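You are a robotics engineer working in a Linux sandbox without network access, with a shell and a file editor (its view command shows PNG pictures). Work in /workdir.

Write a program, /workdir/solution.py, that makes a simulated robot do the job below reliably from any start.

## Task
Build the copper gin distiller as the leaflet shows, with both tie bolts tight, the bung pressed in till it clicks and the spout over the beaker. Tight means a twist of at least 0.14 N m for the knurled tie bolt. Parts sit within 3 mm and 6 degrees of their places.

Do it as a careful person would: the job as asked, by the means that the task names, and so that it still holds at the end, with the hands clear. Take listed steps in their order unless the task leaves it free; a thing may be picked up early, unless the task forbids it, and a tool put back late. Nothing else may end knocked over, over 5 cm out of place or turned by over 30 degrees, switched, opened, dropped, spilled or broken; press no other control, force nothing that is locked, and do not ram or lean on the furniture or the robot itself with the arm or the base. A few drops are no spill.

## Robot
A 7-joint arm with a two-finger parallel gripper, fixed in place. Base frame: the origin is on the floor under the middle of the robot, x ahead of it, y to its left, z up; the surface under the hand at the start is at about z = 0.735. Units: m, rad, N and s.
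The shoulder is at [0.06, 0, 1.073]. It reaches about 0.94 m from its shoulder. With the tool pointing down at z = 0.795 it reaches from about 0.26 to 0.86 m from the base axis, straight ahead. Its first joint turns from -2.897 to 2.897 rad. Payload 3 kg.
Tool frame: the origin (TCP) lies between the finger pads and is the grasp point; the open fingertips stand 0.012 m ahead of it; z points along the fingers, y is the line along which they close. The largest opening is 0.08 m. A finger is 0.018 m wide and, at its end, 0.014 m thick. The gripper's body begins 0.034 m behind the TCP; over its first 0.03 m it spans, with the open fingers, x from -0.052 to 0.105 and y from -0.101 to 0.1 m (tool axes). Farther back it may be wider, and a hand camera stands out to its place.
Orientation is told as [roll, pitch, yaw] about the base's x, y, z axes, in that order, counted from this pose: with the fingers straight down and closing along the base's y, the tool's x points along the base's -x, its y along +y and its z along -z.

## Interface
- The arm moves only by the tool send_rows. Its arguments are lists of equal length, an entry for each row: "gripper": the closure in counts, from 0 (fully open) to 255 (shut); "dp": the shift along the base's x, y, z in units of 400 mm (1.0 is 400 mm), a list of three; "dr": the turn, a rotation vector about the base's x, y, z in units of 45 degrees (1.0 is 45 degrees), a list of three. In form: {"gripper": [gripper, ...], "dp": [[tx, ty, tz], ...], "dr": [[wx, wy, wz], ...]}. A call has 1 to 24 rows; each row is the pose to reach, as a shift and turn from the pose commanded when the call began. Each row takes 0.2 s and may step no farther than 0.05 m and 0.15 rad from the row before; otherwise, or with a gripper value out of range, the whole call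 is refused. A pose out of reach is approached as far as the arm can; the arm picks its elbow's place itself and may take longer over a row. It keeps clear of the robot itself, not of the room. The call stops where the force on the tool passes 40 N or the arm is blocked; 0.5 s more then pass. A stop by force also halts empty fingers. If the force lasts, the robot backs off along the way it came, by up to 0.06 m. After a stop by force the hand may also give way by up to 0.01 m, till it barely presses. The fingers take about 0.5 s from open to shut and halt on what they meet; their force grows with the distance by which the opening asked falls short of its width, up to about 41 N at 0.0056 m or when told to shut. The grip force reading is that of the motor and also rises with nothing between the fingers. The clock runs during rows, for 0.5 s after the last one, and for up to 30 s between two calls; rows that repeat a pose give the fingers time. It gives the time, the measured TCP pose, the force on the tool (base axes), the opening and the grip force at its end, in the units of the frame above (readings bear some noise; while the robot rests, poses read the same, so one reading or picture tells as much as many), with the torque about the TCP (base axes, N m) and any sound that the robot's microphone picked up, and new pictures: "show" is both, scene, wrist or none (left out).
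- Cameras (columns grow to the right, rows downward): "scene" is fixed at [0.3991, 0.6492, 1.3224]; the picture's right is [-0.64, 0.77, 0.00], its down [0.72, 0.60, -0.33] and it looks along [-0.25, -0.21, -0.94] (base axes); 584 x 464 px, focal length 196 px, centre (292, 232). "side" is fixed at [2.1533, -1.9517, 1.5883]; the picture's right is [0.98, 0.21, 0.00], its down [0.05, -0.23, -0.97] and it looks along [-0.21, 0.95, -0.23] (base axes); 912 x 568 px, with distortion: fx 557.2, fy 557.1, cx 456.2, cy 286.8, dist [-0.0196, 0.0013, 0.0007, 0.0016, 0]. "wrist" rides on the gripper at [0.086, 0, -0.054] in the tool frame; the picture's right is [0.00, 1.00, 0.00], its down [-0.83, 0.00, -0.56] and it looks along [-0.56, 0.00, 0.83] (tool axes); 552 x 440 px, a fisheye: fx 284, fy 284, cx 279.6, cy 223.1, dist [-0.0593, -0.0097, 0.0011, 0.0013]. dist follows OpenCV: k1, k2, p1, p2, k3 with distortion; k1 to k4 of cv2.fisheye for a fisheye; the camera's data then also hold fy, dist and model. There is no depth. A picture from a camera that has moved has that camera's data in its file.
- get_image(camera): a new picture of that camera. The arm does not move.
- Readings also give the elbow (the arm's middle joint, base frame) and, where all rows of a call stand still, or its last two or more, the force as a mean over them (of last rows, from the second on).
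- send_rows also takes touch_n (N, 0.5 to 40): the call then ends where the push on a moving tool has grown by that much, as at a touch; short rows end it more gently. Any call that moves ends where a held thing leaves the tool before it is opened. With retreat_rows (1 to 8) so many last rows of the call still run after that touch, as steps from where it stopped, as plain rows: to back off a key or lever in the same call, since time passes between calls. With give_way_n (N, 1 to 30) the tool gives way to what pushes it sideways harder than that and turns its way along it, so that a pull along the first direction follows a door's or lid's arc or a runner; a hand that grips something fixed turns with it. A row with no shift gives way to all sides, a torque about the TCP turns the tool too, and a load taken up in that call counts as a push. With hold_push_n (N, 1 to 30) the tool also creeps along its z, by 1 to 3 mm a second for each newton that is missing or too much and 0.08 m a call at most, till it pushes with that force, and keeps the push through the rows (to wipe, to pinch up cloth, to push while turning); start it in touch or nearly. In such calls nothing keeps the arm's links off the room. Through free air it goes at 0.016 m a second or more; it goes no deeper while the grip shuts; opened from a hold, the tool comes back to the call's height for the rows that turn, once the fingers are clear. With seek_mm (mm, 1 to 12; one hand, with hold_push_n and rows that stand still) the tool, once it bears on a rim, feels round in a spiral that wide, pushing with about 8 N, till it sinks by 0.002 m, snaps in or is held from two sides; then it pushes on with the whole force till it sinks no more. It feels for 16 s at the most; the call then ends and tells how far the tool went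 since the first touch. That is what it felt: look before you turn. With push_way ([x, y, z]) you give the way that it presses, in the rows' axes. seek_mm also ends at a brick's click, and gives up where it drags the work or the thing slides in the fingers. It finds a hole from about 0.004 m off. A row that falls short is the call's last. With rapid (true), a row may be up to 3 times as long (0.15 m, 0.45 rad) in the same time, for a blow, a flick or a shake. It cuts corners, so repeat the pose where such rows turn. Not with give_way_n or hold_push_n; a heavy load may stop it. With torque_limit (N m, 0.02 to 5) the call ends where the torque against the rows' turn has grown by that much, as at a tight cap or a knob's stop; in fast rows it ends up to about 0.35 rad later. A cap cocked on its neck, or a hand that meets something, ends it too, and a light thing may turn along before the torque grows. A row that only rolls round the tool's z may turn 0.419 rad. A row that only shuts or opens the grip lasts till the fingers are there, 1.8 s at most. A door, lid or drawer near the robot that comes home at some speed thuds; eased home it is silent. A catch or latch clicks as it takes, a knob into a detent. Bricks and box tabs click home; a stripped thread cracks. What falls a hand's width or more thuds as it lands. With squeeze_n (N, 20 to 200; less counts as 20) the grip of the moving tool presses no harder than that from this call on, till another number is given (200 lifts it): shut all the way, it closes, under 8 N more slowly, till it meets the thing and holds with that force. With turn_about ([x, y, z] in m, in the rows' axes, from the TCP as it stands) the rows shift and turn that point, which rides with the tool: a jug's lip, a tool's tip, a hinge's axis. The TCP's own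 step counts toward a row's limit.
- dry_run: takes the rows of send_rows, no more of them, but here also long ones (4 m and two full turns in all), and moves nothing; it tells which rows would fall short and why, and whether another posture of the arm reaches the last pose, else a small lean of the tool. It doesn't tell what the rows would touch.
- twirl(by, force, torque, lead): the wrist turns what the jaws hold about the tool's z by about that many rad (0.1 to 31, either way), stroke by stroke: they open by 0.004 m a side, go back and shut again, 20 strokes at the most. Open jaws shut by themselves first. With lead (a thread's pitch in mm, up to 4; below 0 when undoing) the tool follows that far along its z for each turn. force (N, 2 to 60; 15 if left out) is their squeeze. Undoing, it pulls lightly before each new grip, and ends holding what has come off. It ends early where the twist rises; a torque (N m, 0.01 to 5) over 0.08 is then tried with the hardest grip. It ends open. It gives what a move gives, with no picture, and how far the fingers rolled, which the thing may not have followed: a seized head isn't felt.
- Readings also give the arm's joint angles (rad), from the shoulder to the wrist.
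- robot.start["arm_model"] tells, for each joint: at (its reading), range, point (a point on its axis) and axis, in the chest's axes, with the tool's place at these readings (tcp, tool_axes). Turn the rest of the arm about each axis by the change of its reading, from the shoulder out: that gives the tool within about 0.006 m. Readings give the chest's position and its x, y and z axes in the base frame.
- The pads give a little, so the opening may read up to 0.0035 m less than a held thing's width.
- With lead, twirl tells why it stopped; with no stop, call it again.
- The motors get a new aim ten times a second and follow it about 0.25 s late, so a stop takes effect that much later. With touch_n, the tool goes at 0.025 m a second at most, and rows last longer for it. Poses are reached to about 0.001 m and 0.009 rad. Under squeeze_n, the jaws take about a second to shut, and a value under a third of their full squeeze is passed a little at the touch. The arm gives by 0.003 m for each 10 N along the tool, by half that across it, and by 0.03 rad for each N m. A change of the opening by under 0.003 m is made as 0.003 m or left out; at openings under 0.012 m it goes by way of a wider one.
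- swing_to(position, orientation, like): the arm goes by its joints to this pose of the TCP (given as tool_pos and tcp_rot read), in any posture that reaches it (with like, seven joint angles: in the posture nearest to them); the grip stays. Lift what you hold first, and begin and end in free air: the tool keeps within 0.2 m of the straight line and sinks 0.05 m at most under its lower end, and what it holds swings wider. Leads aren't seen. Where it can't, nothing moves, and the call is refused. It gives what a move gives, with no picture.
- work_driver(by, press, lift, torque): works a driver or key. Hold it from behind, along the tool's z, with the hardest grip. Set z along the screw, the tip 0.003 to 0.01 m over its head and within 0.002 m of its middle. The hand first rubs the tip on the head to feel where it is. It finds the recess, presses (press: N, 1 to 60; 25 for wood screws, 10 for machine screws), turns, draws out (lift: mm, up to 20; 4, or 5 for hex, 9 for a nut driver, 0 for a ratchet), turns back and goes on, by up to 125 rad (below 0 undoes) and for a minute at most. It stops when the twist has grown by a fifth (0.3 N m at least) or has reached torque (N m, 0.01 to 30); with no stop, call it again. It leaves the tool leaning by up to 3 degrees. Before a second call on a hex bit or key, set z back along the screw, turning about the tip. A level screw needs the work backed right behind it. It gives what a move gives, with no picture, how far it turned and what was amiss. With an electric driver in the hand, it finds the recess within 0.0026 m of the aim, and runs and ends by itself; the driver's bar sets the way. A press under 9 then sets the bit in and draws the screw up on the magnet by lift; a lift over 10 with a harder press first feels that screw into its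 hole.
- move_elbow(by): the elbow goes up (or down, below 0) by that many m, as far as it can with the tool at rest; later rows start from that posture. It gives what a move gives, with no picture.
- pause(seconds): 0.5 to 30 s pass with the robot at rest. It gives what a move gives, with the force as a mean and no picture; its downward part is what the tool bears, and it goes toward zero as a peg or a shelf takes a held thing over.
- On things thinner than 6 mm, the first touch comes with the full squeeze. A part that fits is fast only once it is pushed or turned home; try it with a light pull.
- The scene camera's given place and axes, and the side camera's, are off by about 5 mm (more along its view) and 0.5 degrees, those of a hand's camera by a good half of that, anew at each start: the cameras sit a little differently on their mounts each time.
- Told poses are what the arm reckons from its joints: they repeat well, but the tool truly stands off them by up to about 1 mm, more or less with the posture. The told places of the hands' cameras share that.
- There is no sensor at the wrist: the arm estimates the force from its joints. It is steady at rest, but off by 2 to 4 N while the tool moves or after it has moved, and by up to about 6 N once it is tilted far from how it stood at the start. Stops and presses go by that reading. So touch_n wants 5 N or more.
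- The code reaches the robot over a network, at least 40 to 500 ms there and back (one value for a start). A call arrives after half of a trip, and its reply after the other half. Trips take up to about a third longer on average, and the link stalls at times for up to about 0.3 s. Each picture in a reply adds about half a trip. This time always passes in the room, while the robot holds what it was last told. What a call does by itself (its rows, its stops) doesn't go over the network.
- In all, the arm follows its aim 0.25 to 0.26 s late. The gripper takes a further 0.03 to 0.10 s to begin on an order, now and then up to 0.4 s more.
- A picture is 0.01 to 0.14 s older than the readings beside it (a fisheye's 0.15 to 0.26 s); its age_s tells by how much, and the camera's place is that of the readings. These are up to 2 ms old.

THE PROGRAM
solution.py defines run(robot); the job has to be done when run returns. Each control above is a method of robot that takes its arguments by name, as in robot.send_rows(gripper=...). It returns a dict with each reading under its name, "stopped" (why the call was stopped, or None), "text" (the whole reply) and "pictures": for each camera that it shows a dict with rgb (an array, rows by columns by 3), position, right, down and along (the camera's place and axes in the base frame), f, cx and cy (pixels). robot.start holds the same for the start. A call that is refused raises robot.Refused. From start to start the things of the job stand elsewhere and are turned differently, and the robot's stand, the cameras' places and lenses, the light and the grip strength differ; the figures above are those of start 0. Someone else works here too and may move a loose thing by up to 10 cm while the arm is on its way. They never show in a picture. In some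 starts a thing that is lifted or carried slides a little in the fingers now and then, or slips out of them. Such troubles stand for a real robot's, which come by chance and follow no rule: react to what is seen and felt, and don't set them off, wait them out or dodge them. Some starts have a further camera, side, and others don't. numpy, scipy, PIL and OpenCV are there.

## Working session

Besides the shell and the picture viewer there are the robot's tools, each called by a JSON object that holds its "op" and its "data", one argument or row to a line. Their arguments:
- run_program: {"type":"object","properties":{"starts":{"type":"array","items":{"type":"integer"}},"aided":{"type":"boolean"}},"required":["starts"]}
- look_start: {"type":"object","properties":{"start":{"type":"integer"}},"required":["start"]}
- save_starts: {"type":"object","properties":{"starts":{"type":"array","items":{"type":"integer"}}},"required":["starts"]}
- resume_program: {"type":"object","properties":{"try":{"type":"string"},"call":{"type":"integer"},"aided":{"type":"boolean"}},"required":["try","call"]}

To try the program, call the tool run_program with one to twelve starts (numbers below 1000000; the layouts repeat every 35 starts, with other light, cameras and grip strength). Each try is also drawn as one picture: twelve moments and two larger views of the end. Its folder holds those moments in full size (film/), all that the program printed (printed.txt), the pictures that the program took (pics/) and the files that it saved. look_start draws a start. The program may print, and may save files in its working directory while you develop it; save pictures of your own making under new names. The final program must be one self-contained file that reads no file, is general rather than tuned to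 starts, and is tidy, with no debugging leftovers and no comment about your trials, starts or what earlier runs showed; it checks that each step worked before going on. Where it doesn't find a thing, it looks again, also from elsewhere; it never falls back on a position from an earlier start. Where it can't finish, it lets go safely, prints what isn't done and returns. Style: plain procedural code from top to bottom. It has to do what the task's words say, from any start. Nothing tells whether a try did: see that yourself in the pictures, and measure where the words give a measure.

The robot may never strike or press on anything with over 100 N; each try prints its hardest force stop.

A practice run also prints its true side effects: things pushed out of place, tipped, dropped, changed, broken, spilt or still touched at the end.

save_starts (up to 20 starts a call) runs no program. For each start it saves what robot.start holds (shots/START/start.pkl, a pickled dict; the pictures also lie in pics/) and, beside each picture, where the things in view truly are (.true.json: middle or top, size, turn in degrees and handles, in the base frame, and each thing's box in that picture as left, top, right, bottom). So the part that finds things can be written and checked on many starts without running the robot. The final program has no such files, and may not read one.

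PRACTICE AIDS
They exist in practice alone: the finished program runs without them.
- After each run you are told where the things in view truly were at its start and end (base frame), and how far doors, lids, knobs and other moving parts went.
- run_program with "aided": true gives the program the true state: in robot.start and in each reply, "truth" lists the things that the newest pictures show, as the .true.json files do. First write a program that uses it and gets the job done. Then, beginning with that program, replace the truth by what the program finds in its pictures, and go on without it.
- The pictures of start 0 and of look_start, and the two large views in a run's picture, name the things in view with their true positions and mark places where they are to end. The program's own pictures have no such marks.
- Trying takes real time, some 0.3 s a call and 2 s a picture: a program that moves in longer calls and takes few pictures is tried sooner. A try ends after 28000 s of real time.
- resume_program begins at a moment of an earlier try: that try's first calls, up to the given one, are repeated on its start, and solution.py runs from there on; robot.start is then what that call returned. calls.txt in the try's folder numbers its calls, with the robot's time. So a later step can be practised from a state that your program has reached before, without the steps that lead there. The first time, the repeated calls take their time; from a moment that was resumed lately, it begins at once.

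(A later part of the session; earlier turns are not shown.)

View /workdir/dev/m1.png

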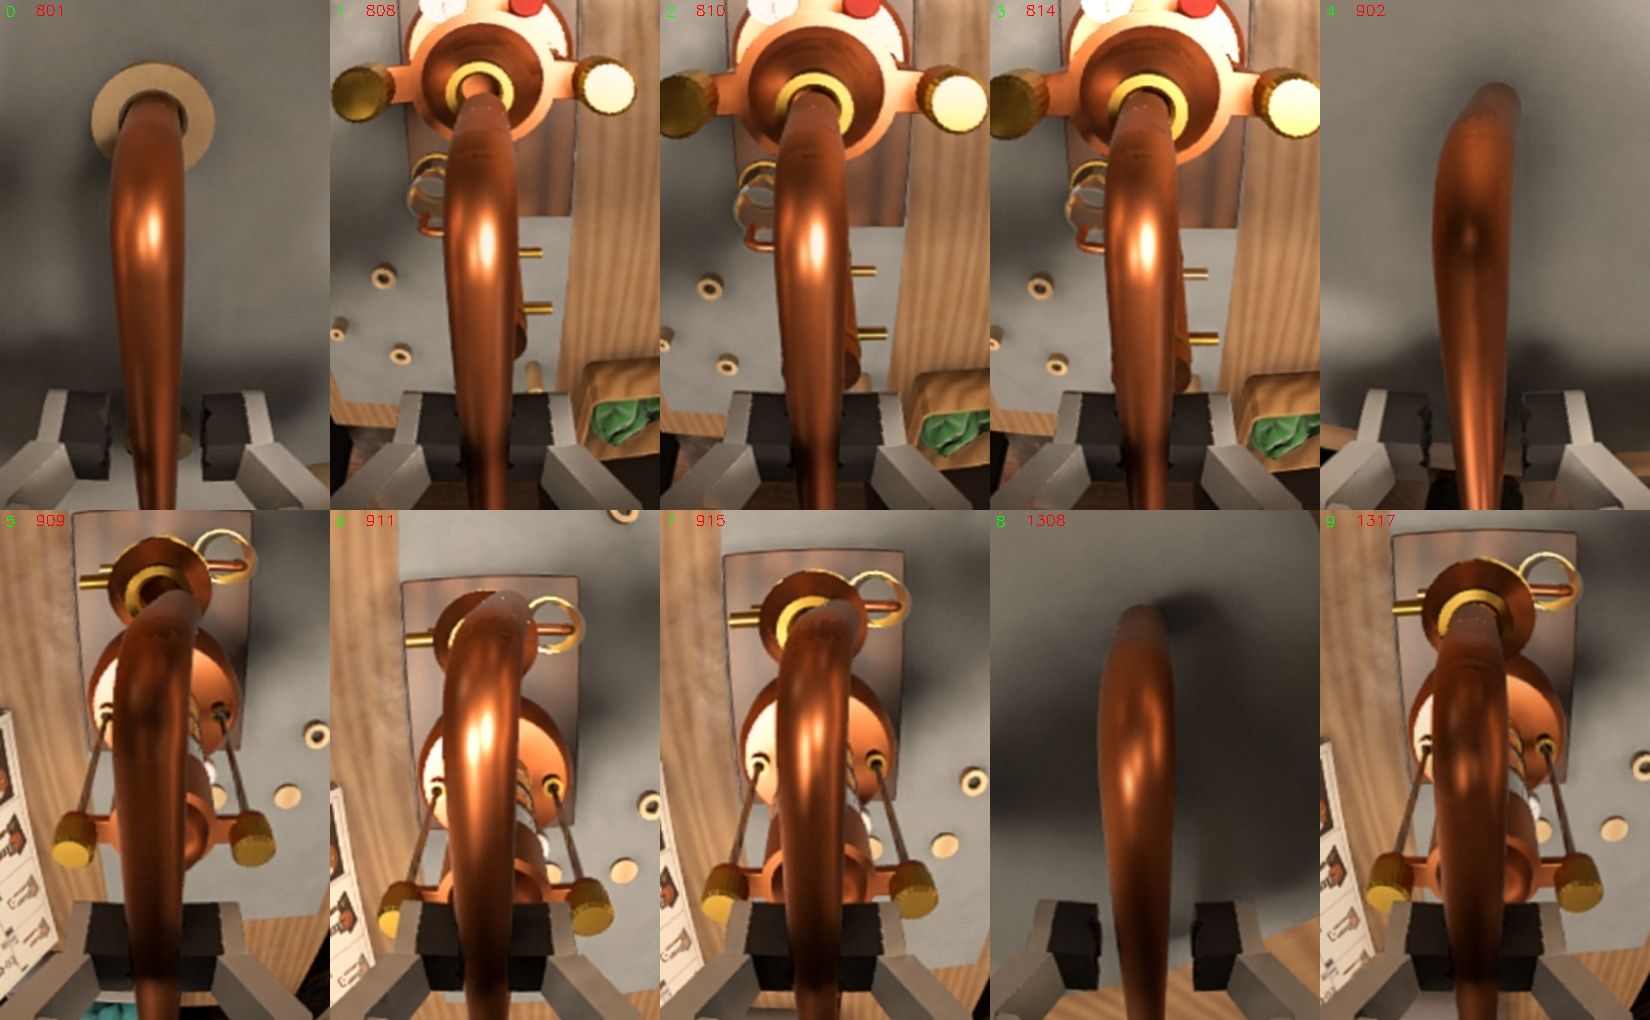

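```bash
cd /workdir/dev; ls; wc -l *.py | tail -50; cat m3_look.py
```

```text
a.txt
b.txt
build.py
cal.pkl
cal_0.pkl
cal_1.pkl
cal_10.pkl
cal_11.pkl
cal_2.pkl
cal_3.pkl
cal_4.pkl
cal_5.pkl
cal_6.pkl
cal_7.pkl
cal_8.pkl
cal_9.pkl
cam.py
cand_0.pkl
cand_1.pkl
cand_10.pkl
cand_11.pkl
cand_2.pkl
cand_3.pkl
cand_4.pkl
cand_5.pkl
cand_6.pkl
cand_7.pkl
cand_8.pkl
cand_9.pkl
col.pkl
data.py
dbg.py
devtools.py
e1.py
ed.py
env.py
ex1.py
ex2.py
ex3.py
ex4.py
fake.py
fin.py
fix4.pkl
fl.py
head.py
knurl.py
l0.png
l1.png
l2.png
lay.py
lf.py
lg.sh
lib0.py
lib1.py
lq.sh
lz.sh
m1.png
m1_arm.py
m2.png
m2_plan.py
m3.png
m3_look.py
m4_job.py
m5_bolts.py
m_base.py
m_cal.py
m_col.py
m_parts.py
m_rods.py
meas.py
mkres.py
mont.py
old
refine.py
res.py
s65.pkl
s65.py
s87.pkl
s93.pkl
sc.py
sim.py
t_base.py
t_bolt.py
t_cal.py
t_chain.py
t_fall.py
t_grip.py
t_hold.py
t_mem.py
t_push.py
t_search.py
t_seat.py
t_slide.py
t_stock.py
t_survey.py
t_trav.py
tmp.py
tmp2.py
tr.py
v1_shapes.py
v2_kit.py
v3_vision.py
v4_find.py
x1.py
x2.py
x3.py
x4.py
x5.py
x6.py
x7.py
x8.py
    37 lib1.py
   107 m1_arm.py
   309 m2_plan.py
   245 m3_look.py
   375 m4_job.py
    96 m5_bolts.py
     6 m_base.py
    14 m_cal.py
    35 m_col.py
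    29 m_parts.py
    43 m_rods.py
    50 meas.py
    19 mkres.py
    14 mont.py
    56 refine.py
     8 res.py
    17 s65.py
    12 sc.py
    71 sim.py
    12 t_base.py
    17 t_bolt.py
    15 t_cal.py
    20 t_chain.py
    35 t_fall.py
    28 t_grip.py
    30 t_hold.py
    14 t_mem.py
    13 t_push.py
    24 t_search.py
    19 t_seat.py
    24 t_slide.py
     7 t_stock.py
    28 t_survey.py
    25 t_trav.py
     6 tmp.py
     6 tmp2.py
     9 tr.py
   146 v1_shapes.py
    55 v2_kit.py
   233 v3_vision.py
   215 v4_find.py
     4 x1.py
     2 x2.py
    14 x3.py
    41 x4.py
    10 x5.py
    19 x6.py
    11 x7.py
    25 x8.py
  3126 total


# ---------------------------------------------------------------- looking round

# The parts: how many there are, the least score of a match, the score that leaves no doubt, and the least score in the seat.
KIT = dict(condenser=(1, 0.24, 0.3, 0.3), pipe=(1, 0.3, 0.42, 0.35), bolt=(2, 0.18, 0.24, 0.27), head=(1, 0.28, 0.42, 0.35),
           chamber=(1, 0.36, 0.46, 0.43), plate=(3, 0.3, 0.42, 0.43), glass=(3, 0.22, 0.42, 0.43), bung=(1, 0.3, 0.45, 0.48),
           cap=(3, 0.22, 0.4, 0.35), thermometer=(1, 0.33, 0.45, 0.43), basket=(1, 0.38, 0.48, 0.3), beaker=(1, 0.35, 0.42, 0.3))


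def add(kind, T, **notes):
    THINGS.append(dict(kind=kind, T=T, **notes))
    return THINGS[-1]


def built():
    return [thing for thing in THINGS if thing['kind'] == 'base' or thing.get('placed')]


def look_from(robot, goals, dislike=0):
    """A picture from the handiest of some tool poses, as a list of one view or none."""
    q, cost = postures(goals)
    cost = cost + dislike + 0.1 * np.abs(q - STATE['q']).max(1)
    roomy = (k for k in np.argsort(cost) if np.isfinite(cost[k]) and room_at(q[k:k + 1])[0] > 0.027)
    for _, k in zip(range(3), roomy):
        if travel(robot, goals[k]):
            return [snap(robot)]
    return []


def look_at(robot, point, distance, yaw, lean):
    """A picture with the point near its middle, taken about so far off and with the tool about so turned."""
    ways = lattice([0, 0.03, 0.06, 0.1, 0.15], np.arange(-3, 3.1, 0.5), [0, -0.2, 0.2, -0.4, 0.4])
    R = np.array([leaning(yaw + a, lean + b) for _, a, b in ways])
    eyes = point - (distance + ways[:, :1]) * (R @ MOUNT[:3, :3] @ unit([0, -0.15, 1]))
    return look_from(robot, pose(eyes - R @ MOUNT[:3, 3], R), ways ** 2 @ [150, 2, 6])


def bearing_of(point):
    return np.arctan2(point[1], point[0] - ARM['points'][0, 0])


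def sweep(robot, flip=0):
    """Pictures along the whole mat, by turns from its front and from its back."""
    views, ways = [], lattice([0, 0.04, 0.08], np.arange(-0.6, 0.61, 0.2), np.arange(-0.8, 0.1, 0.1))
    R = np.array([leaning(heading(STATE['mat']) + np.pi / 2 + a, lean) for _, a, lean in ways])
    for k in range(8):
        y, lean = ((-0.19, -0.2), (-0.03, -0.45))[(k + flip) % 2]
        eyes = carry(STATE['mat'], [0.48 - 0.12 * k, y, 0.33]) + ways[:, :1] * UP
        views += look_from(robot, pose(eyes - R @ MOUNT[:3, 3], R), (ways - [0, 0, lean]) ** 2 @ [150, 1, 6])
    return views


def survey(robot):
    """Find the base, calibrate the hand camera on it, and find the scenery and the parts. Gives the base, or None."""
    move(robot, pose([*STATE['tool'][:2, 3], 1.13], STATE['tool'][:3, :3]))
    views = []
    for radius in (0.42, 0.52):
        for a in np.array([0.95, 0, -0.95]) * np.copysign(1, STATE['q'][0]):
            goal = pose(ARM['points'][0] * [1, 1, 0] + [radius * np.cos(a), radius * np.sin(a), 1.13], leaning(a, -0.15))
            swing(robot, goal, postures(goal[None])[0][0])
            views.append(snap(robot))
        score, STATE['mat'] = find_base(views, TABLE + MAT_HEIGHT)
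        if score > 0.15:
            break
    else:
        return None
    base, leaflet = add('base', STATE['mat']), add('leaflet', find_scenery('leaflet', views, np.arange(-0.5, 0.51, 0.08))[1])
    counter = add('counter', base['T'] @ pose(COUNTER))
    centre, close = carry(base['T'], [0.03, 0, 0.08]), []
    for yaw, lean in ((3.0, -0.25), (1.5, 0), (0, -0.5), (0, 0.15), (-1.5, -0.3)):
        close += look_at(robot, centre, 0.22, bearing_of(centre) + yaw, lean)
    STATE['mat'] = base['T'] = calibrate(base['T'], close)
    for yaw in (-0.6, 0.6):
        close += look_at(robot, carry(base['T'], [0.43, 0.05, 0.1]), 0.25, heading(base['T']) + np.pi / 2 + yaw, -0.1)
    close += sweep(robot)
    STATE['mat'] = base['T'] = fit('base', STATE['mat'], views + close, (0.01, 0.01, 0.01, 0, 0, 0.05), (3, 3) + (2,) * 8, lens=True)
    balance_white(views + close)
    leaflet['T'] = fit('leaflet', leaflet['T'], views + close, (0.01, 0.01, 0, 0, 0, 0.1), (8, 6, 4, 3, 2))
    counter['T'] = add('holders', STATE['mat'])['T'] @ pose(COUNTER)
    for kind in ('bin', 'box'):
        score, T = find_scenery(kind, views + close, [0])
        if score > 0.26:
            add(kind, T)
    take_stock(close)
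    for thing in list(filter(doubtful, THINGS)):
        THINGS[:] = others(thing)
        look_for(robot, thing['kind'], [thing['T']])
    for kind in missing():
        look_for(robot, kind, [])
    return base


def missing():
    return [kind for kind in KIT for _ in range(KIT[kind][0] - sum(thing['kind'] == kind for thing in THINGS))]


def stand_up(kind, T, views):
    """A part in a holder has its foot there; one on level ground is exactly upright, unless the views clearly show it tilted."""
    centre, pivot = middle(kind, T), holder_of(kind, T)
    if pivot is not None:
        R = turn_between(T[:3, 2], carry(T, 2 * SHAPES[kind]['middle'] * UP) - pivot) @ T[:3, :3]
        T = pose(pivot - (pivot[2] - STATE['mat'][2, 3]) * R[:, 2], R)
        return fit(kind, T, views, freedom_of(kind, T, 0.002, 0.05), (3, 2, 2), screens_for(None))
    R = turn_between(T[:3, 2], UP) @ T[:3, :3]
    upright = pose(centre - R @ SHAPES[kind]['middle'], R)
    foot = ground(carry(upright, SHAPES[kind]['hull'][SHAPES[kind]['hull'][:, 2] < 0.002]))
    if kind in HOLDERS or T[2, 2] < 0.95 or np.ptp(foot) > 0 or abs(upright[2, 3] - foot[0]) > 0.003:
        return T
    poses = shifted(upright, lattice(*[np.arange(-0.004, 0.0041, 0.001)] * 2, [foot[0] - upright[2, 3]]))
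    upright = poses[rate(kind, poses, views, 0.0007, 120).argmax()]
    upright = fit(kind, upright, views, (0.003, 0.003, 0.0007, 0, 0, 0.05 * (kind not in ROUND)), (3, 2, 2))
    return upright if judge(kind, upright, views, 0) > 0.85 * judge(kind, T, views, 0) else T


def screens_for(thing):
    return [(other['kind'], other['T']) for other in others(thing) if other['kind'] in ('base', 'holders') or other.get('placed')]


def overlap(kind, T):
    """The share of a part that would have to be within the ground or other things at this pose."""
    points, size = carry(T, SHAPES[kind]['hull']), len(SHAPES[kind]['hull'])
    shared = np.mean(points[:, 2] < ground(points) - 0.003)
    for other in THINGS:
        between = inverse(other['T']) @ T
        shared += inside(SHAPES[other['kind']], carry(between, SHAPES[kind]['hull'])).mean()
        shared += inside(SHAPES[kind], carry(inverse(between), SHAPES[other['kind']]['hull'])).sum() / size
        shared += other['kind'] == kind and np.linalg.norm(middle(kind, T) - middle(kind, other['T'])) < 0.018
    return min(shared, 1)


def merit(kind, score, T):
    """A match's score, less for overlap, for a tilt at which the part doesn't rest by itself, and for the plain bottom
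    of a cup, which any view of its top would match too."""
    askew = min(abs(np.degrees(angle_between(T[:3, 2], UP)) - tilt) for tilt, _ in [(0, 0), *LIES[kind]])
    plain = T[2, 2] < -0.9 and kind in ('beaker', 'chamber', 'basket')
    return score * (1 - overlap(kind, T)) ** 2 * (1 - 0.12 * ramp(askew, 12, 25)) * (1 - 0.2 * plain)


def upended(kind, T):
    return T @ pose(2 * SHAPES[kind]['middle'] * UP, turn([0, np.pi, 0]))


def take_stock(views):
    """Add to the known things the missing parts that the views show."""
    def accept(score, T):
        if kind in missing() and merit(kind, score, T) > KIT[kind][1]:
            near = nearest(views, middle(kind, T))
            add(kind, stand_up(kind, T, near), views=near, score=score)
    for kind in dict.fromkeys(missing()):
        for view in views:
            cover(view, [thing for thing in THINGS if thing['kind'] != 'holders'])
        for T in in_holders(kind):
            accept(*close_in(kind, T, views, screens_for(None)))
        if kind in missing():
            spins = np.radians(np.arange(0, 360, 45) if kind in ('head', 'condenser') else [0])
            spots = table_spots(kind)
            rough = search(kind, views, spots[spots[:, 2] < STATE['mat'][2, 3] + 0.02], turn_z(spins), KIT[kind][0] + 3)
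            for score, T in sorted([close_in(kind, T, views) for T in rough], key=lambda entry: -merit(kind, *entry)):
                accept(score, T)
    for view in views:
        cover(view, [])


def doubtful(thing):
    """Whether a part may have fallen over: it seems tilted, or is a cap that matches better upside down."""
    kind, T, views = thing['kind'], thing['T'], thing.get('views')
    return T[2, 2] < 0.98 or kind == 'cap' and close_in(kind, upended(kind, T), views)[0] > close_in(kind, T, views)[0]


def confirm(thing, view):
    """Whether a loose part is still where it was; if so, the view sharpens its pose."""
    kind = thing['kind']
    thing['score'], T = refit(kind, thing['T'], [view], freedom_of(kind, thing['T'], 0.0015, 0.07), screens_for(thing))
    if thing['score'] < (0.2 if kind == 'bolt' else 0.3) or np.linalg.norm(middle(kind, T) - middle(kind, thing['T'])) > 0.006:
        return False
    thing['views'] = [view] + [old for old in thing['views'] if judge(kind, T, [old], 0) > 0.08][:3]
    T = fit(kind, T, thing['views'], freedom_of(kind, T), (3, 2, 2, 2), screens_for(thing))
    thing['T'] = stand_up(kind, T, thing['views'])
    return True


def matches(kind, views, spots, guesses, count, sectors):
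    """Scores and poses for a missing part, best first: near the guessed poses, and so many on the spots for each way
    to lie and each sector of headings."""
    for view in views:
        cover(view, [thing for thing in others(*built()) if thing['kind'] != 'holders'])
        explain(view, screens_for(None))
    rough = list(guesses)
    for lie in [(0, 0), *LIES[kind]]:
        for rotations in filter(len, np.array_split(headings(kind, *lie), sectors)):
            rough += [T for T in search(kind, views, spots, rotations, 10) if overlap(kind, T) < 0.33][:count]
    for view in views:
        cover(view, [])
    found = [close_in(kind, T, views, screens_for(None)) for T in rough]
    return sorted([(merit(kind, score, T), T) for score, T in found], key=lambda entry: -entry[0])


def look_round(robot, kind, T):
    """Close pictures, from three sides, of where a part seems to be."""
    centre, views = middle(kind, T), []
    add(kind, T)
    for yaw in (0, 1.7, -1.7):
        views += look_at(robot, centre, 0.14 + 0.7 * size_of(kind), bearing_of(centre) + yaw, -0.1)
    THINGS.pop()
    return views


def inspect(robot, kind, T):
    """Look closely where a missing part seems to be. Gives the best match there, as a thing."""
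    views, guesses = look_round(robot, kind, T), [T] if kind == 'glass' else [T, upended(kind, T)]
    found = matches(kind, views, spots_round(kind, middle(kind, T), 0.008 + 0.5 * size_of(kind)), guesses, 2, 4)
    report('inspect', kind, *[x for score, T in found[:4] for x in (score, dict(T=T))])
    score, T = found[0]
    return dict(kind=kind, T=stand_up(kind, T, views), views=views if score > KIT[kind][1] else [], score=score)


def pick_out(robot, kind, views, spots, guesses, seen):
    """Inspect the likeliest places of a missing part, at the guessed poses or on the spots, that are not yet among
    the things seen; add to those, till one is beyond doubt. Tells whether one is."""
    found = [(score, T) for score, T in matches(kind, views, spots, guesses, 6, 1) if score > 0.45 * KIT[kind][1]]
    report('found', kind, *[x for score, T in found[:4] for x in (score, dict(T=T))])
    limit = len(seen) + 4
    for _, T in found:
        if len(seen) < limit and all(np.linalg.norm(middle(kind, T) - thing['sought']) > 0.025 for thing in seen):
            seen.append(dict(inspect(robot, kind, T), sought=middle(kind, T)))
            if seen[-1]['score'] > KIT[kind][2]:
                return True
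    return False


def look_for(robot, kind, guesses):
    """Find a missing part, round the first of the guessed poses, then all over the table from one side and the other,
    and add it to the known things. None if it isn't seen. Meanwhile the arm keeps clear of the guessed poses."""
    views, seen, STATE['guessed'] = [], [], [dict(kind=kind, T=T) for T in guesses]
    if guesses:
        centre = np.r_[middle(kind, guesses[0])[:2], STATE['mat'][2, 3]]
        for yaw, lean in ((0, -0.4), (1.7, -0.1), (-1.7, -0.1)):
            views += look_at(robot, centre, 0.33, bearing_of(centre) + yaw, lean)
    if not (guesses and pick_out(robot, kind, views, spots_round(kind, centre, 0.2), guesses + in_holders(kind), seen)):
        for flip in (1, 0):
            if pick_out(robot, kind, views * flip + sweep(robot, flip), table_spots(kind), in_holders(kind), seen):
                break
    best, STATE['guessed'] = max(seen, key=lambda thing: thing['score'], default=None), []
    return add(**best) if best and best['score'] > KIT[kind][1] else None
```

```bash
cd /workdir/dev; cat m4_job.py
```

```text
# ---------------------------------------------------------------- taking and placing

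SQUEEZE = 30
# The leaflet's steps: the part, what takes it, its seat on that, how deep it goes in, and how far it stays proud (mm).
TIER = [('cap', 'plate', (0, 0, 13), 10.7), ('glass', 'plate', (0, 0, 9), 4)]
STEPS = [('beaker', 'base', (*RING, 14), 4), ('thermometer', 'base', (*WELL, 78), 24), ('bung', 'base', (*PORT, 79.8), 12, 7),
         ('plate', 'base', (0, 0, 84.2), 4), *TIER,
         ('plate', 'glass', (0, 0, 24.1), 4), *TIER,
         ('plate', 'glass', (0, 0, 24.1), 4), *TIER,
         ('chamber', 'glass', (0, 0, 24.1), 4), ('basket', 'chamber', (0, 0, 8), 32, 14), ('head', 'chamber', (0, 0, 36), 4),
         *[('bolt', 'base head', (*nut, 77), 152, 8.5) for nut in NUTS],
         ('condenser', 'base', (*POST, 89.2), 21), ('pipe', 'head condenser', (0, 0, 31), 13)]


def centred(kind, hold):
    """A part's pose in the tool's axes once the pads have closed on it."""
    x, _, z = inverse(hold)[:3, 3]
    point, line = np.array([0, 0, z]), hold[:3, 2]
    if kind == 'pipe':
        point, line = (point + [np.copysign(0.0625, x), 0, 0], line) if abs(x) > 0.03 else ([0, 0, 0.0515], hold[:3, 0])
    R = turn_between(line, line * [1, 0, 1]) @ hold[:3, :3]
    return pose(carry(hold, point) * [1, 0, 1] - R @ point, R)


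def holds(thing):
    return abs(STATE['gap'] - thing['width'] + 0.0005) < 0.0035


def take(robot, thing, grip, direct):
    """Pick a part up, to seat it directly or only to move it; False if it is no longer there or the fingers missed it."""
    opening = thing['width'] + SPARE
    set_jaws(robot, opening)
    if not travel(robot, backed(thing['T'] @ grip, STANDOFF)):
        STATE['failed'].append(thing['T'] @ grip)
        return False
    if not confirm(thing, snap(robot)):
        return False
    move(robot, backed(thing['T'] @ grip, 0.03), 0.02)
    if not move(robot, thing['T'] @ grip, 0.005, 1, touch_n=8)['stopped']:
        if confirm(thing, snap(robot)) and np.linalg.norm((thing['T'] @ grip - STATE['tool'])[:3, 3]) > 0.0008:
            move(robot, thing['T'] @ grip, 0.002, 1, touch_n=8)
        thing.update(hold=inverse(STATE['tool']) @ thing['T'], doubt=thing['T'][2, 2] < 0.8)
        set_jaws(robot, 0, 2, squeeze_n=SQUEEZE)
        if direct:
            thing['hold'] = centred(thing['kind'], thing['hold'])
        else:
            thing['width'] = max(STATE['gap'], 0.006)
        lift = 0.025 * UP
        if thing['T'][2, 2] > 0.97:
            lift = thing['T'][:3, 2] * (thing.get('sunk', 0.05 if thing['kind'] == 'bolt' else 0.015) + 0.01)
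        if holds(thing) and not move(robot, shifted(STATE['tool'], lift), 0.008)['stopped']:
            return True
        set_jaws(robot, opening)
    STATE['failed'].append(thing['T'] @ grip)
    move(robot, backed(STATE['tool'], STANDOFF), 0.02)
    return False


def gauge_hold(thing, view, doubt):
    """Measure how the part sits in the fingers, where it may have slid down or swung. In doubt, the view counts for more.
    False if the view doesn't show it about there."""
    kind, tool = thing['kind'], STATE['tool']
    T, axes = tool @ thing['hold'], tool[:3, :3]
    lever = middle(kind, T) - tool[:3, 3]
    moves = np.block([[axes, np.cross(axes.T, lever).T], [np.zeros((3, 3)), axes]])
    slide = np.r_[axes @ (axes[2] * [1, 0, 1]), 0, 0, 0] * 0.002
    spin = np.r_[np.cross(T[:3, 2], lever), T[:3, 2]] * 0.03 * (kind in ('head', 'condenser', 'pipe'))
    shift = 0.0006 if doubt else 0.00015
    swing = (0.002 if doubt or kind in ('pipe', 'condenser') else 0.0002) / max(0.03, np.linalg.norm(lever))
    roll = (0.1 if doubt else 0.03) if kind == 'pipe' else 0.005
    loose = np.c_[moves * [shift, 0.0004, shift, roll, swing, 0.005], slide, spin]
    if kind == 'bolt':
        kind, loose = 'knob', np.c_[np.r_[axes * shift, np.zeros((3, 3))], slide]
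    thing['score'], T = refit(kind, T, [view], loose, [(other['kind'], other['T']) for other in built()], 1.04 if doubt else 1.2)
    if thing['score'] < (0.18 if doubt else 0.28):
        return False
    if kind == 'condenser':
        T = align_spout(T, [view])
    thing.update(T=T, hold=inverse(tool) @ T, doubt=False)
    return True


def gauge_still(view, supports, held=None):
    """Measure, from the arm's present posture, where the still is and where the parts are that take the next one."""
    def screens(thing):
        return [(other['kind'], other['T']) for other in built() + [held] if other and other is not thing]
    base = built()[0]
    T = fit('base', base['T'], [view], (0.001, 0.001, 0.0007, 0, 0, 0.001), (3, 2, 2), screens(base))
    score, pushed = refit('base', T, [view], np.diag([0.004, 0.004, 0.0005, 0, 0, 0.05]), screens(base))
    if score > 0.12 + judge('base', T, [view], 0, screens(base)):
        report('PUSHED', score, dict(T=pushed))
        T = pushed
    change = T @ inverse(base['T'])
    for thing in built():
        thing['T'] = change @ thing['T']
    for thing in supports:
        if thing is not base:
            freedom = (0.0006, 0.0006, 0.0002, 0, 0, 0.01 * (thing['kind'] not in ROUND))
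            thing['T'] = fit(thing['kind'], thing['T'], [view], freedom, (3, 2, 2), screens(thing))


def seat_of(step):
    """Where a step's part belongs, going by the latest poses of what takes it."""
    base, supports = built()[0]['T'], [thing['T'] for thing in step['on']]
    place, R = supports[0][:3, 3] + base[:3, :3] @ step['at'], base[:3, :3]
    if step['kind'] in ('plate', 'glass', 'chamber', 'head'):
        inward = (base[:3, 3] - place) * [1, 1, 0]
        place += inward * min(0.8, 0.0009 / (np.linalg.norm(inward) + 1e-9))
    if step['kind'] == 'bolt' and len(supports) > 1:
        ears = carry(supports[1], [(x / 1000, y / 1000, 0.01) for x, y in NUTS])
        R = turn_between(UP, ears[np.linalg.norm(ears - place, axis=1).argmin()] - place) @ R
    if step['kind'] == 'pipe':
        span = (supports[1] - supports[0])[:3, 3] * [1, 1, 0]
        place, R = place + span / 2, turn_z(np.arctan2(span[1], span[0]))
    return pose(place, R @ turn_z(step['spin']))


def rest_of(step):
    """Where a step's part is to be let go."""
    return shifted(seat_of(step), step['proud'] * UP)


def over_seat(thing, step):
    return np.linalg.norm((thing['T'] - seat_of(step))[:2, 3]) < 0.02


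def tool_at(thing, step, height, aside=(0, 0)):
    """The tool's pose when the held part is so high over its seat and so far aside. A bolt pivots in the head's ear."""
    lean = turn_between(UP, [-aside[0], -aside[1], 0.15 - height]) if step['depth'] - height > 0.1 else np.eye(3)
    return seat_of(step) @ pose([*aside, height], lean) @ inverse(thing['hold'])


def choose_spin(thing, step):
    """Turn the seat about its axis, as far as the part allows, to suit the hand and the arm. False if no way fits."""
    kind = thing['kind']
    spins = np.arange(0, 2 * np.pi, np.pi / 36 if kind in ROUND else 2 * np.pi if kind == 'condenser' else np.pi)
    tools = seat_of({**step, 'spin': 0}) @ pose(step['proud'] * UP, turn_z(spins)) @ inverse(thing['hold'])
    cost = strain(tools, (step['depth'] + 0.025) * UP, thing['width'] + 0.008, cloud(others(thing)))
    cost += 0.05 * np.abs(postures(tools)[0] - STATE['q']).max(1)
    if step['depth'] > 0.1:
        cost -= 2 * tools[:, :3, 0] @ unit(built()[0]['T'][:3, :3] @ step['at'] * [1, 1, 0])
    step['spin'] = spins[cost.argmin()]
    return np.isfinite(cost.min())


def aim(robot, thing, step, height, aside=(0, 0), doubt=False):
    """Measure the held part and its seat anew, and bring it so high over the seat. False if that fails."""
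    if not holds(thing):
        return False
    view = snap(robot)
    if not (gauge_hold(thing, view, doubt or thing['doubt']) or gauge_hold(thing, view, True)):
        return False
    gauge_still(view, step['on'], thing)
    return move(robot, tool_at(thing, step, height, aside), 0.005, 1, touch_n=8)['stopped'] != 'out of reach' and holds(thing)


def enter(robot, thing, step, mouth, enough, floor, bears=True):
    """Lower the held part from just over a hole's mouth toward the floor (heights over its seat), trying again in
    widening rings round it till the part gets low enough and, if it should, bears on something there."""
    rings = [turn_z(np.radians([0, 180, 60, 240, 120, 300]) + 0.5 * k)[:, :2, 0] * 0.0015 * (k + 1) for k in range(2)]
    in_vain = 0
    for tries, aside in enumerate(np.vstack([np.zeros((2, 2)), *rings[:1 if step['on'][0]['kind'] == 'sheath' else 2]])):
        if in_vain == 2 or not aim(robot, thing, step, mouth + 0.002, aside, doubt=tries % 6 == 1):
            return False
        touched = move(robot, tool_at(thing, step, floor, aside), 0.0015, touch_n=6)['stopped']
        in_vain += not touched
        short = (STATE['tool'] @ thing['hold'] - seat_of(step))[2, 3]
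        report(thing['kind'], 'short', short, bool(touched))
        if short < enough and (touched or not bears) or not holds(thing):
            return holds(thing)
        move(robot, shifted(STATE['tool'], (mouth + 0.004 - short) * UP), 0.004, 1)
    return False


def put(robot, thing, step):
    """Carry the held part to its seat and lower it in; there, turn the condenser's spout over the beaker once more.
    False if the part would not go in, or if it slipped out on the way."""
    kind, depth, proud = thing['kind'], step['depth'], step['proud']
    if not (choose_spin(thing, step) and travel(robot, tool_at(thing, step, depth + 0.025), thing)
            and aim(robot, thing, step, depth + 0.005)):
        return False
    if depth > 0.1:
        home = (enter(robot, thing, step, depth, depth - 0.009, depth - 0.012, False) and aim(robot, thing, step, 0.07)
                and aim(robot, thing, step, 0.018) and enter(robot, thing, step, 0.0125, 0.011, 0.0025))
    elif kind in ('basket', 'bolt'):
        home = enter(robot, thing, step, depth, proud + 0.005, proud - 0.0015, False)
    else:
        home = enter(robot, thing, step, depth, proud + min(0.6 * (depth - proud), 0.005), proud - 0.006)
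    if home and kind == 'condenser':
        aim(robot, thing, step, 0)
    if not home and holds(thing):
        move(robot, tool_at(thing, step, depth + 0.025), 0.008, touch_n=10)
    return home


def let_go(robot, thing, upward=False):
    thing['T'] = STATE['tool'] @ thing['hold']
    set_jaws(robot, thing['width'] + 0.008)
    move(robot, shifted(STATE['tool'], 0.04 * UP) if upward else backed(STATE['tool'], 0.05), 0.01, 1)


def set_down(robot, thing):
    """Put the held part on a free place; if it comes near upright there, then exactly so."""
    hull = SHAPES[thing['kind']]['hull']
    for _ in range(4):
        goal = choose_release(thing)
        if goal is None or STATE['gap'] < 0.002:
            break
        if travel(robot, shifted(goal, 0.04 * UP), thing):
            height = height_over_ground((goal @ thing['hold'])[None], hull)[0]
            if gauge_hold(thing, snap(robot), True) and thing['T'][2, 2] > 0.96:
                goal = pose(goal[:3, 3], turn_between(thing['T'][:3, 2], UP) @ STATE['tool'][:3, :3])
                goal[2, 3] += height - height_over_ground((goal @ thing['hold'])[None], hull)[0]
                move(robot, shifted(goal, 0.02 * UP), 0.005, touch_n=8)
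            move(robot, shifted(goal, -0.002 * UP), 0.003, 2, touch_n=6)
            break
        STATE['failed'].append(goal)
    report('set down', thing['kind'], goal is not None, dict(T=STATE['tool'] @ thing['hold']))
    let_go(robot, thing)


def offset(kind, T, seat):
    """How far the farthest point of a part is from where its seat would have it."""
    hull = SHAPES[kind]['hull']
    if kind in ROUND:
        seat = seat @ pose(rotation=turn_z(heading(inverse(seat) @ T)))
    seats = [seat, seat @ pose(rotation=turn_z(np.pi))][:1 + (kind in ('head', 'pipe'))]
    return min(np.linalg.norm(carry(T, hull) - carry(place, hull), axis=1).max() for place in seats)


def seated(robot, thing, step, views):
    """Whether the views show a part, which has left the fingers, in its seat; if so it counts to the still. A bolt also
    has to stand as low as in its nut, and the bung has to click home."""
    kind, screens = thing['kind'], screens_for(thing)
    seat = shifted(seat_of(step), step['proud'] * (kind != 'basket') * UP)
    freedom = (0.001, 0.001, 0.002 if kind == 'bung' else 0.0002, 0, 0, 0.03 * (kind not in ROUND))
    start = pose([*thing['T'][:2, 3], seat[2, 3]], seat[:3, :3]) if offset(kind, thing['T'], seat) < 0.02 else seat
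    sitting = refit(kind, start, views, np.diag(freedom), screens, 1.1)[1]
    if kind == 'condenser':
        sitting = align_spout(sitting, views)
    score = judge(kind, sitting, views, 0, screens)
    best, free = refit(kind, sitting, views, freedom_of(kind, sitting, 0.002, 0.04), screens)
    report(kind, 'placed', score, dict(T=sitting), 'free', best, dict(T=free), offset(kind, sitting, seat), offset(kind, free, seat))
    least, play = KIT[kind][3], 0.0055 if kind == 'pipe' else 0.0035
    if not (best > least and offset(kind, free, seat) < 0.8 * play
            or score > max(least, 0.8 * best) and offset(kind, sitting, seat) < play):
        return False
    THINGS[:] = others(thing) + [thing]
    thing.update(T=sitting, placed=True, views=[])
    if kind == 'bolt':
        thing['placed'] = 0.005 < (reach_knob(robot, thing) or 0) < 0.0103
    if kind == 'bung':
        thing['placed'] = press_bung(robot, thing, step)
    return thing['placed']


def press_bung(robot, bung, step):
    """Press the bung home with the shut fingertips, harder each time, till it is heard or felt to have clicked."""
    tools = seat_of(step) @ pose([0, 0, 0.0257 + 0.012], [leaning(yaw, 0) for yaw in np.arange(0, 6.2, 0.26)])
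    cost = strain(tools, 0.04 * UP, 0, cloud(others(bung))) + 0.3 * np.abs(postures(tools)[0] - STATE['q']).max(1)
    home = tools[cost.argmin()]
    set_jaws(robot, 0)
    if not travel(robot, shifted(home, 0.04 * UP)):
        return False
    for force in (20, 28, 36):
        move(robot, shifted(home, 0.012 * UP), 0.01)
        reply = move(robot, shifted(home, -0.014 * UP), 0.0014, touch_n=force)
        report('bung', (STATE['tool'] - home)[2, 3], reply.get('heard'))
        clicked = bool(reply.get('heard')) or abs((STATE['tool'] - home)[2, 3]) < 0.001
        if clicked:
            break
    move(robot, shifted(home, 0.04 * UP), 0.01)
    bung['T'] = seat_of(step)
    return clicked


def fit_part(robot, thing, step, grip, direct):
    """One try at a part. True if it sits in its seat; else its pose is the last one known, and the fingers are empty."""
    if not take(robot, thing, grip, direct):
        return False
    step['misses'] = 0
    if direct and put(robot, thing, step):
        let_go(robot, thing, STATE['tool'][2, 2] < -0.7)
        return step['on'][0]['kind'] != 'sheath' and seated(robot, thing, step, [snap(robot)])
    set_jaws(robot, 0, 2)
    if STATE['gap'] > 0.002:
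        set_down(robot, thing)
    else:
        report('LOST', thing['kind'], dict(T=STATE['tool'] @ thing['hold']))
        print(f"The {thing['kind']} slipped out of the fingers.")
        let_go(robot, thing)
    return False


def make_room(robot, thing, step):
    """Move off a loose part that keeps the hand from a thing, and find it again. False if there is none to move."""
    tree, choices = cKDTree(cloud([thing])), []
    near = [other for other in others(thing, *built())
            if other['kind'] in KIT.keys() - HOLDERS.keys() and tree.query(cloud([other]))[0].min() < 0.12]
    if not np.isfinite(choose_pinch(thing, *near)[0]):
        return False
    for other in near:
        cost, grip, other['width'] = choose_pinch(other)
        if np.isfinite(cost):
            choices.append((min(choose_pinch(thing, other)[0], 50) + 100 * tree.query(cloud([other]))[0].min(), other, grip))
    if choices:
        _, other, grip = min(choices, key=lambda choice: choice[0])
        report('make room', other['kind'])
        fit_part(robot, other, step, grip, False)
        THINGS[:] = others(other)
        look_for(robot, other['kind'], [other['T']])
    return bool(choices)


def nudge(robot, thing):
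    """Push a part that the hand can't take a little way out into the open. False if the fingers can't get at it."""
    stroke = choose_nudge(thing)
    if stroke is None:
        return False
    set_jaws(robot, 0)
    STATE['failed'].append(stroke[0])
    if travel(robot, backed(stroke[0], STANDOFF)):
        if not move(robot, stroke[0], 0.005, touch_n=8)['stopped']:
            move(robot, stroke[1], 0.004, touch_n=10)
        move(robot, backed(STATE['tool'], STANDOFF), 0.02)
    report('nudged', thing['kind'], dict(T=stroke[0]), dict(T=stroke[1]))
    return True


def next_seat(thing, on, at, depth, proud=0):
    """The figures of the seat into which a part is to go. A stray bolt first goes back into a free holder,
    from where it can be taken end on and straight."""
    supports = [[other for other in built() if other['kind'] == name][-1] for name in on.split()]
    if thing and thing['kind'] == 'bolt' and holder_of('bolt', thing['T']) is None:
        tree = cKDTree(cloud(others(thing)))
        holder = max(in_holders('bolt'), key=lambda T: tree.query(carry(T, 0.12 * UP))[0])
        supports, at, depth, proud = [dict(kind='sheath', T=holder)], (0, 0, 0), 50, 20
    return dict(on=supports, at=np.array(at) / 1000, depth=depth / 1000, proud=proud / 1000, spin=0)


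def do_step(robot, kind, *figures):
    """Fit one part, finding and taking it anew where it was moved, fell or does not sit right. False if that keeps failing."""
    thing, step = None, dict(next_seat(None, *figures), kind=kind, misses=0)
    for _ in range(12):
        seat = rest_of(step)
        loose = [thing] if thing else [other for other in THINGS if other['kind'] == kind and not other.get('placed')]
        guesses = [seat]
        if loose:
            ways = [(choose_grip(other, rest_of({**step, **next_seat(other, *figures)})), other) for other in loose]
            (cost, grip, width), thing = min(ways, key=lambda way: way[0][0] + np.linalg.norm((way[1]['T'] - seat)[:2, 3]))
            direct = np.isfinite(cost) and step['misses'] % 3 < 2
            if not direct:
                cost, grip, width = choose_pinch(thing)
            if not np.isfinite(cost) and make_room(robot, thing, step):
                continue
            thing['width'] = width
            step.update(next_seat(thing, *figures), misses=step['misses'] + 1)
            if not np.isfinite(cost):
                step['misses'] -= nudge(robot, thing)
            elif fit_part(robot, thing, step, grip, direct):
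                return True
            step.update(next_seat(None, *figures))
            if over_seat(thing, step) and seated(robot, thing, step, look_round(robot, kind, seat)):
                return True
            THINGS[:], guesses = others(thing), [thing['T'], seat]
        print(f'Looking for the {kind} again.')
        thing = look_for(robot, kind, guesses)
        if not (thing or loose) or step['misses'] > 4:
            return False
        if thing and over_seat(thing, step):
            thing['sunk'] = step['depth']
            if seated(robot, thing, step, thing['views']):
                return True
    return False
```

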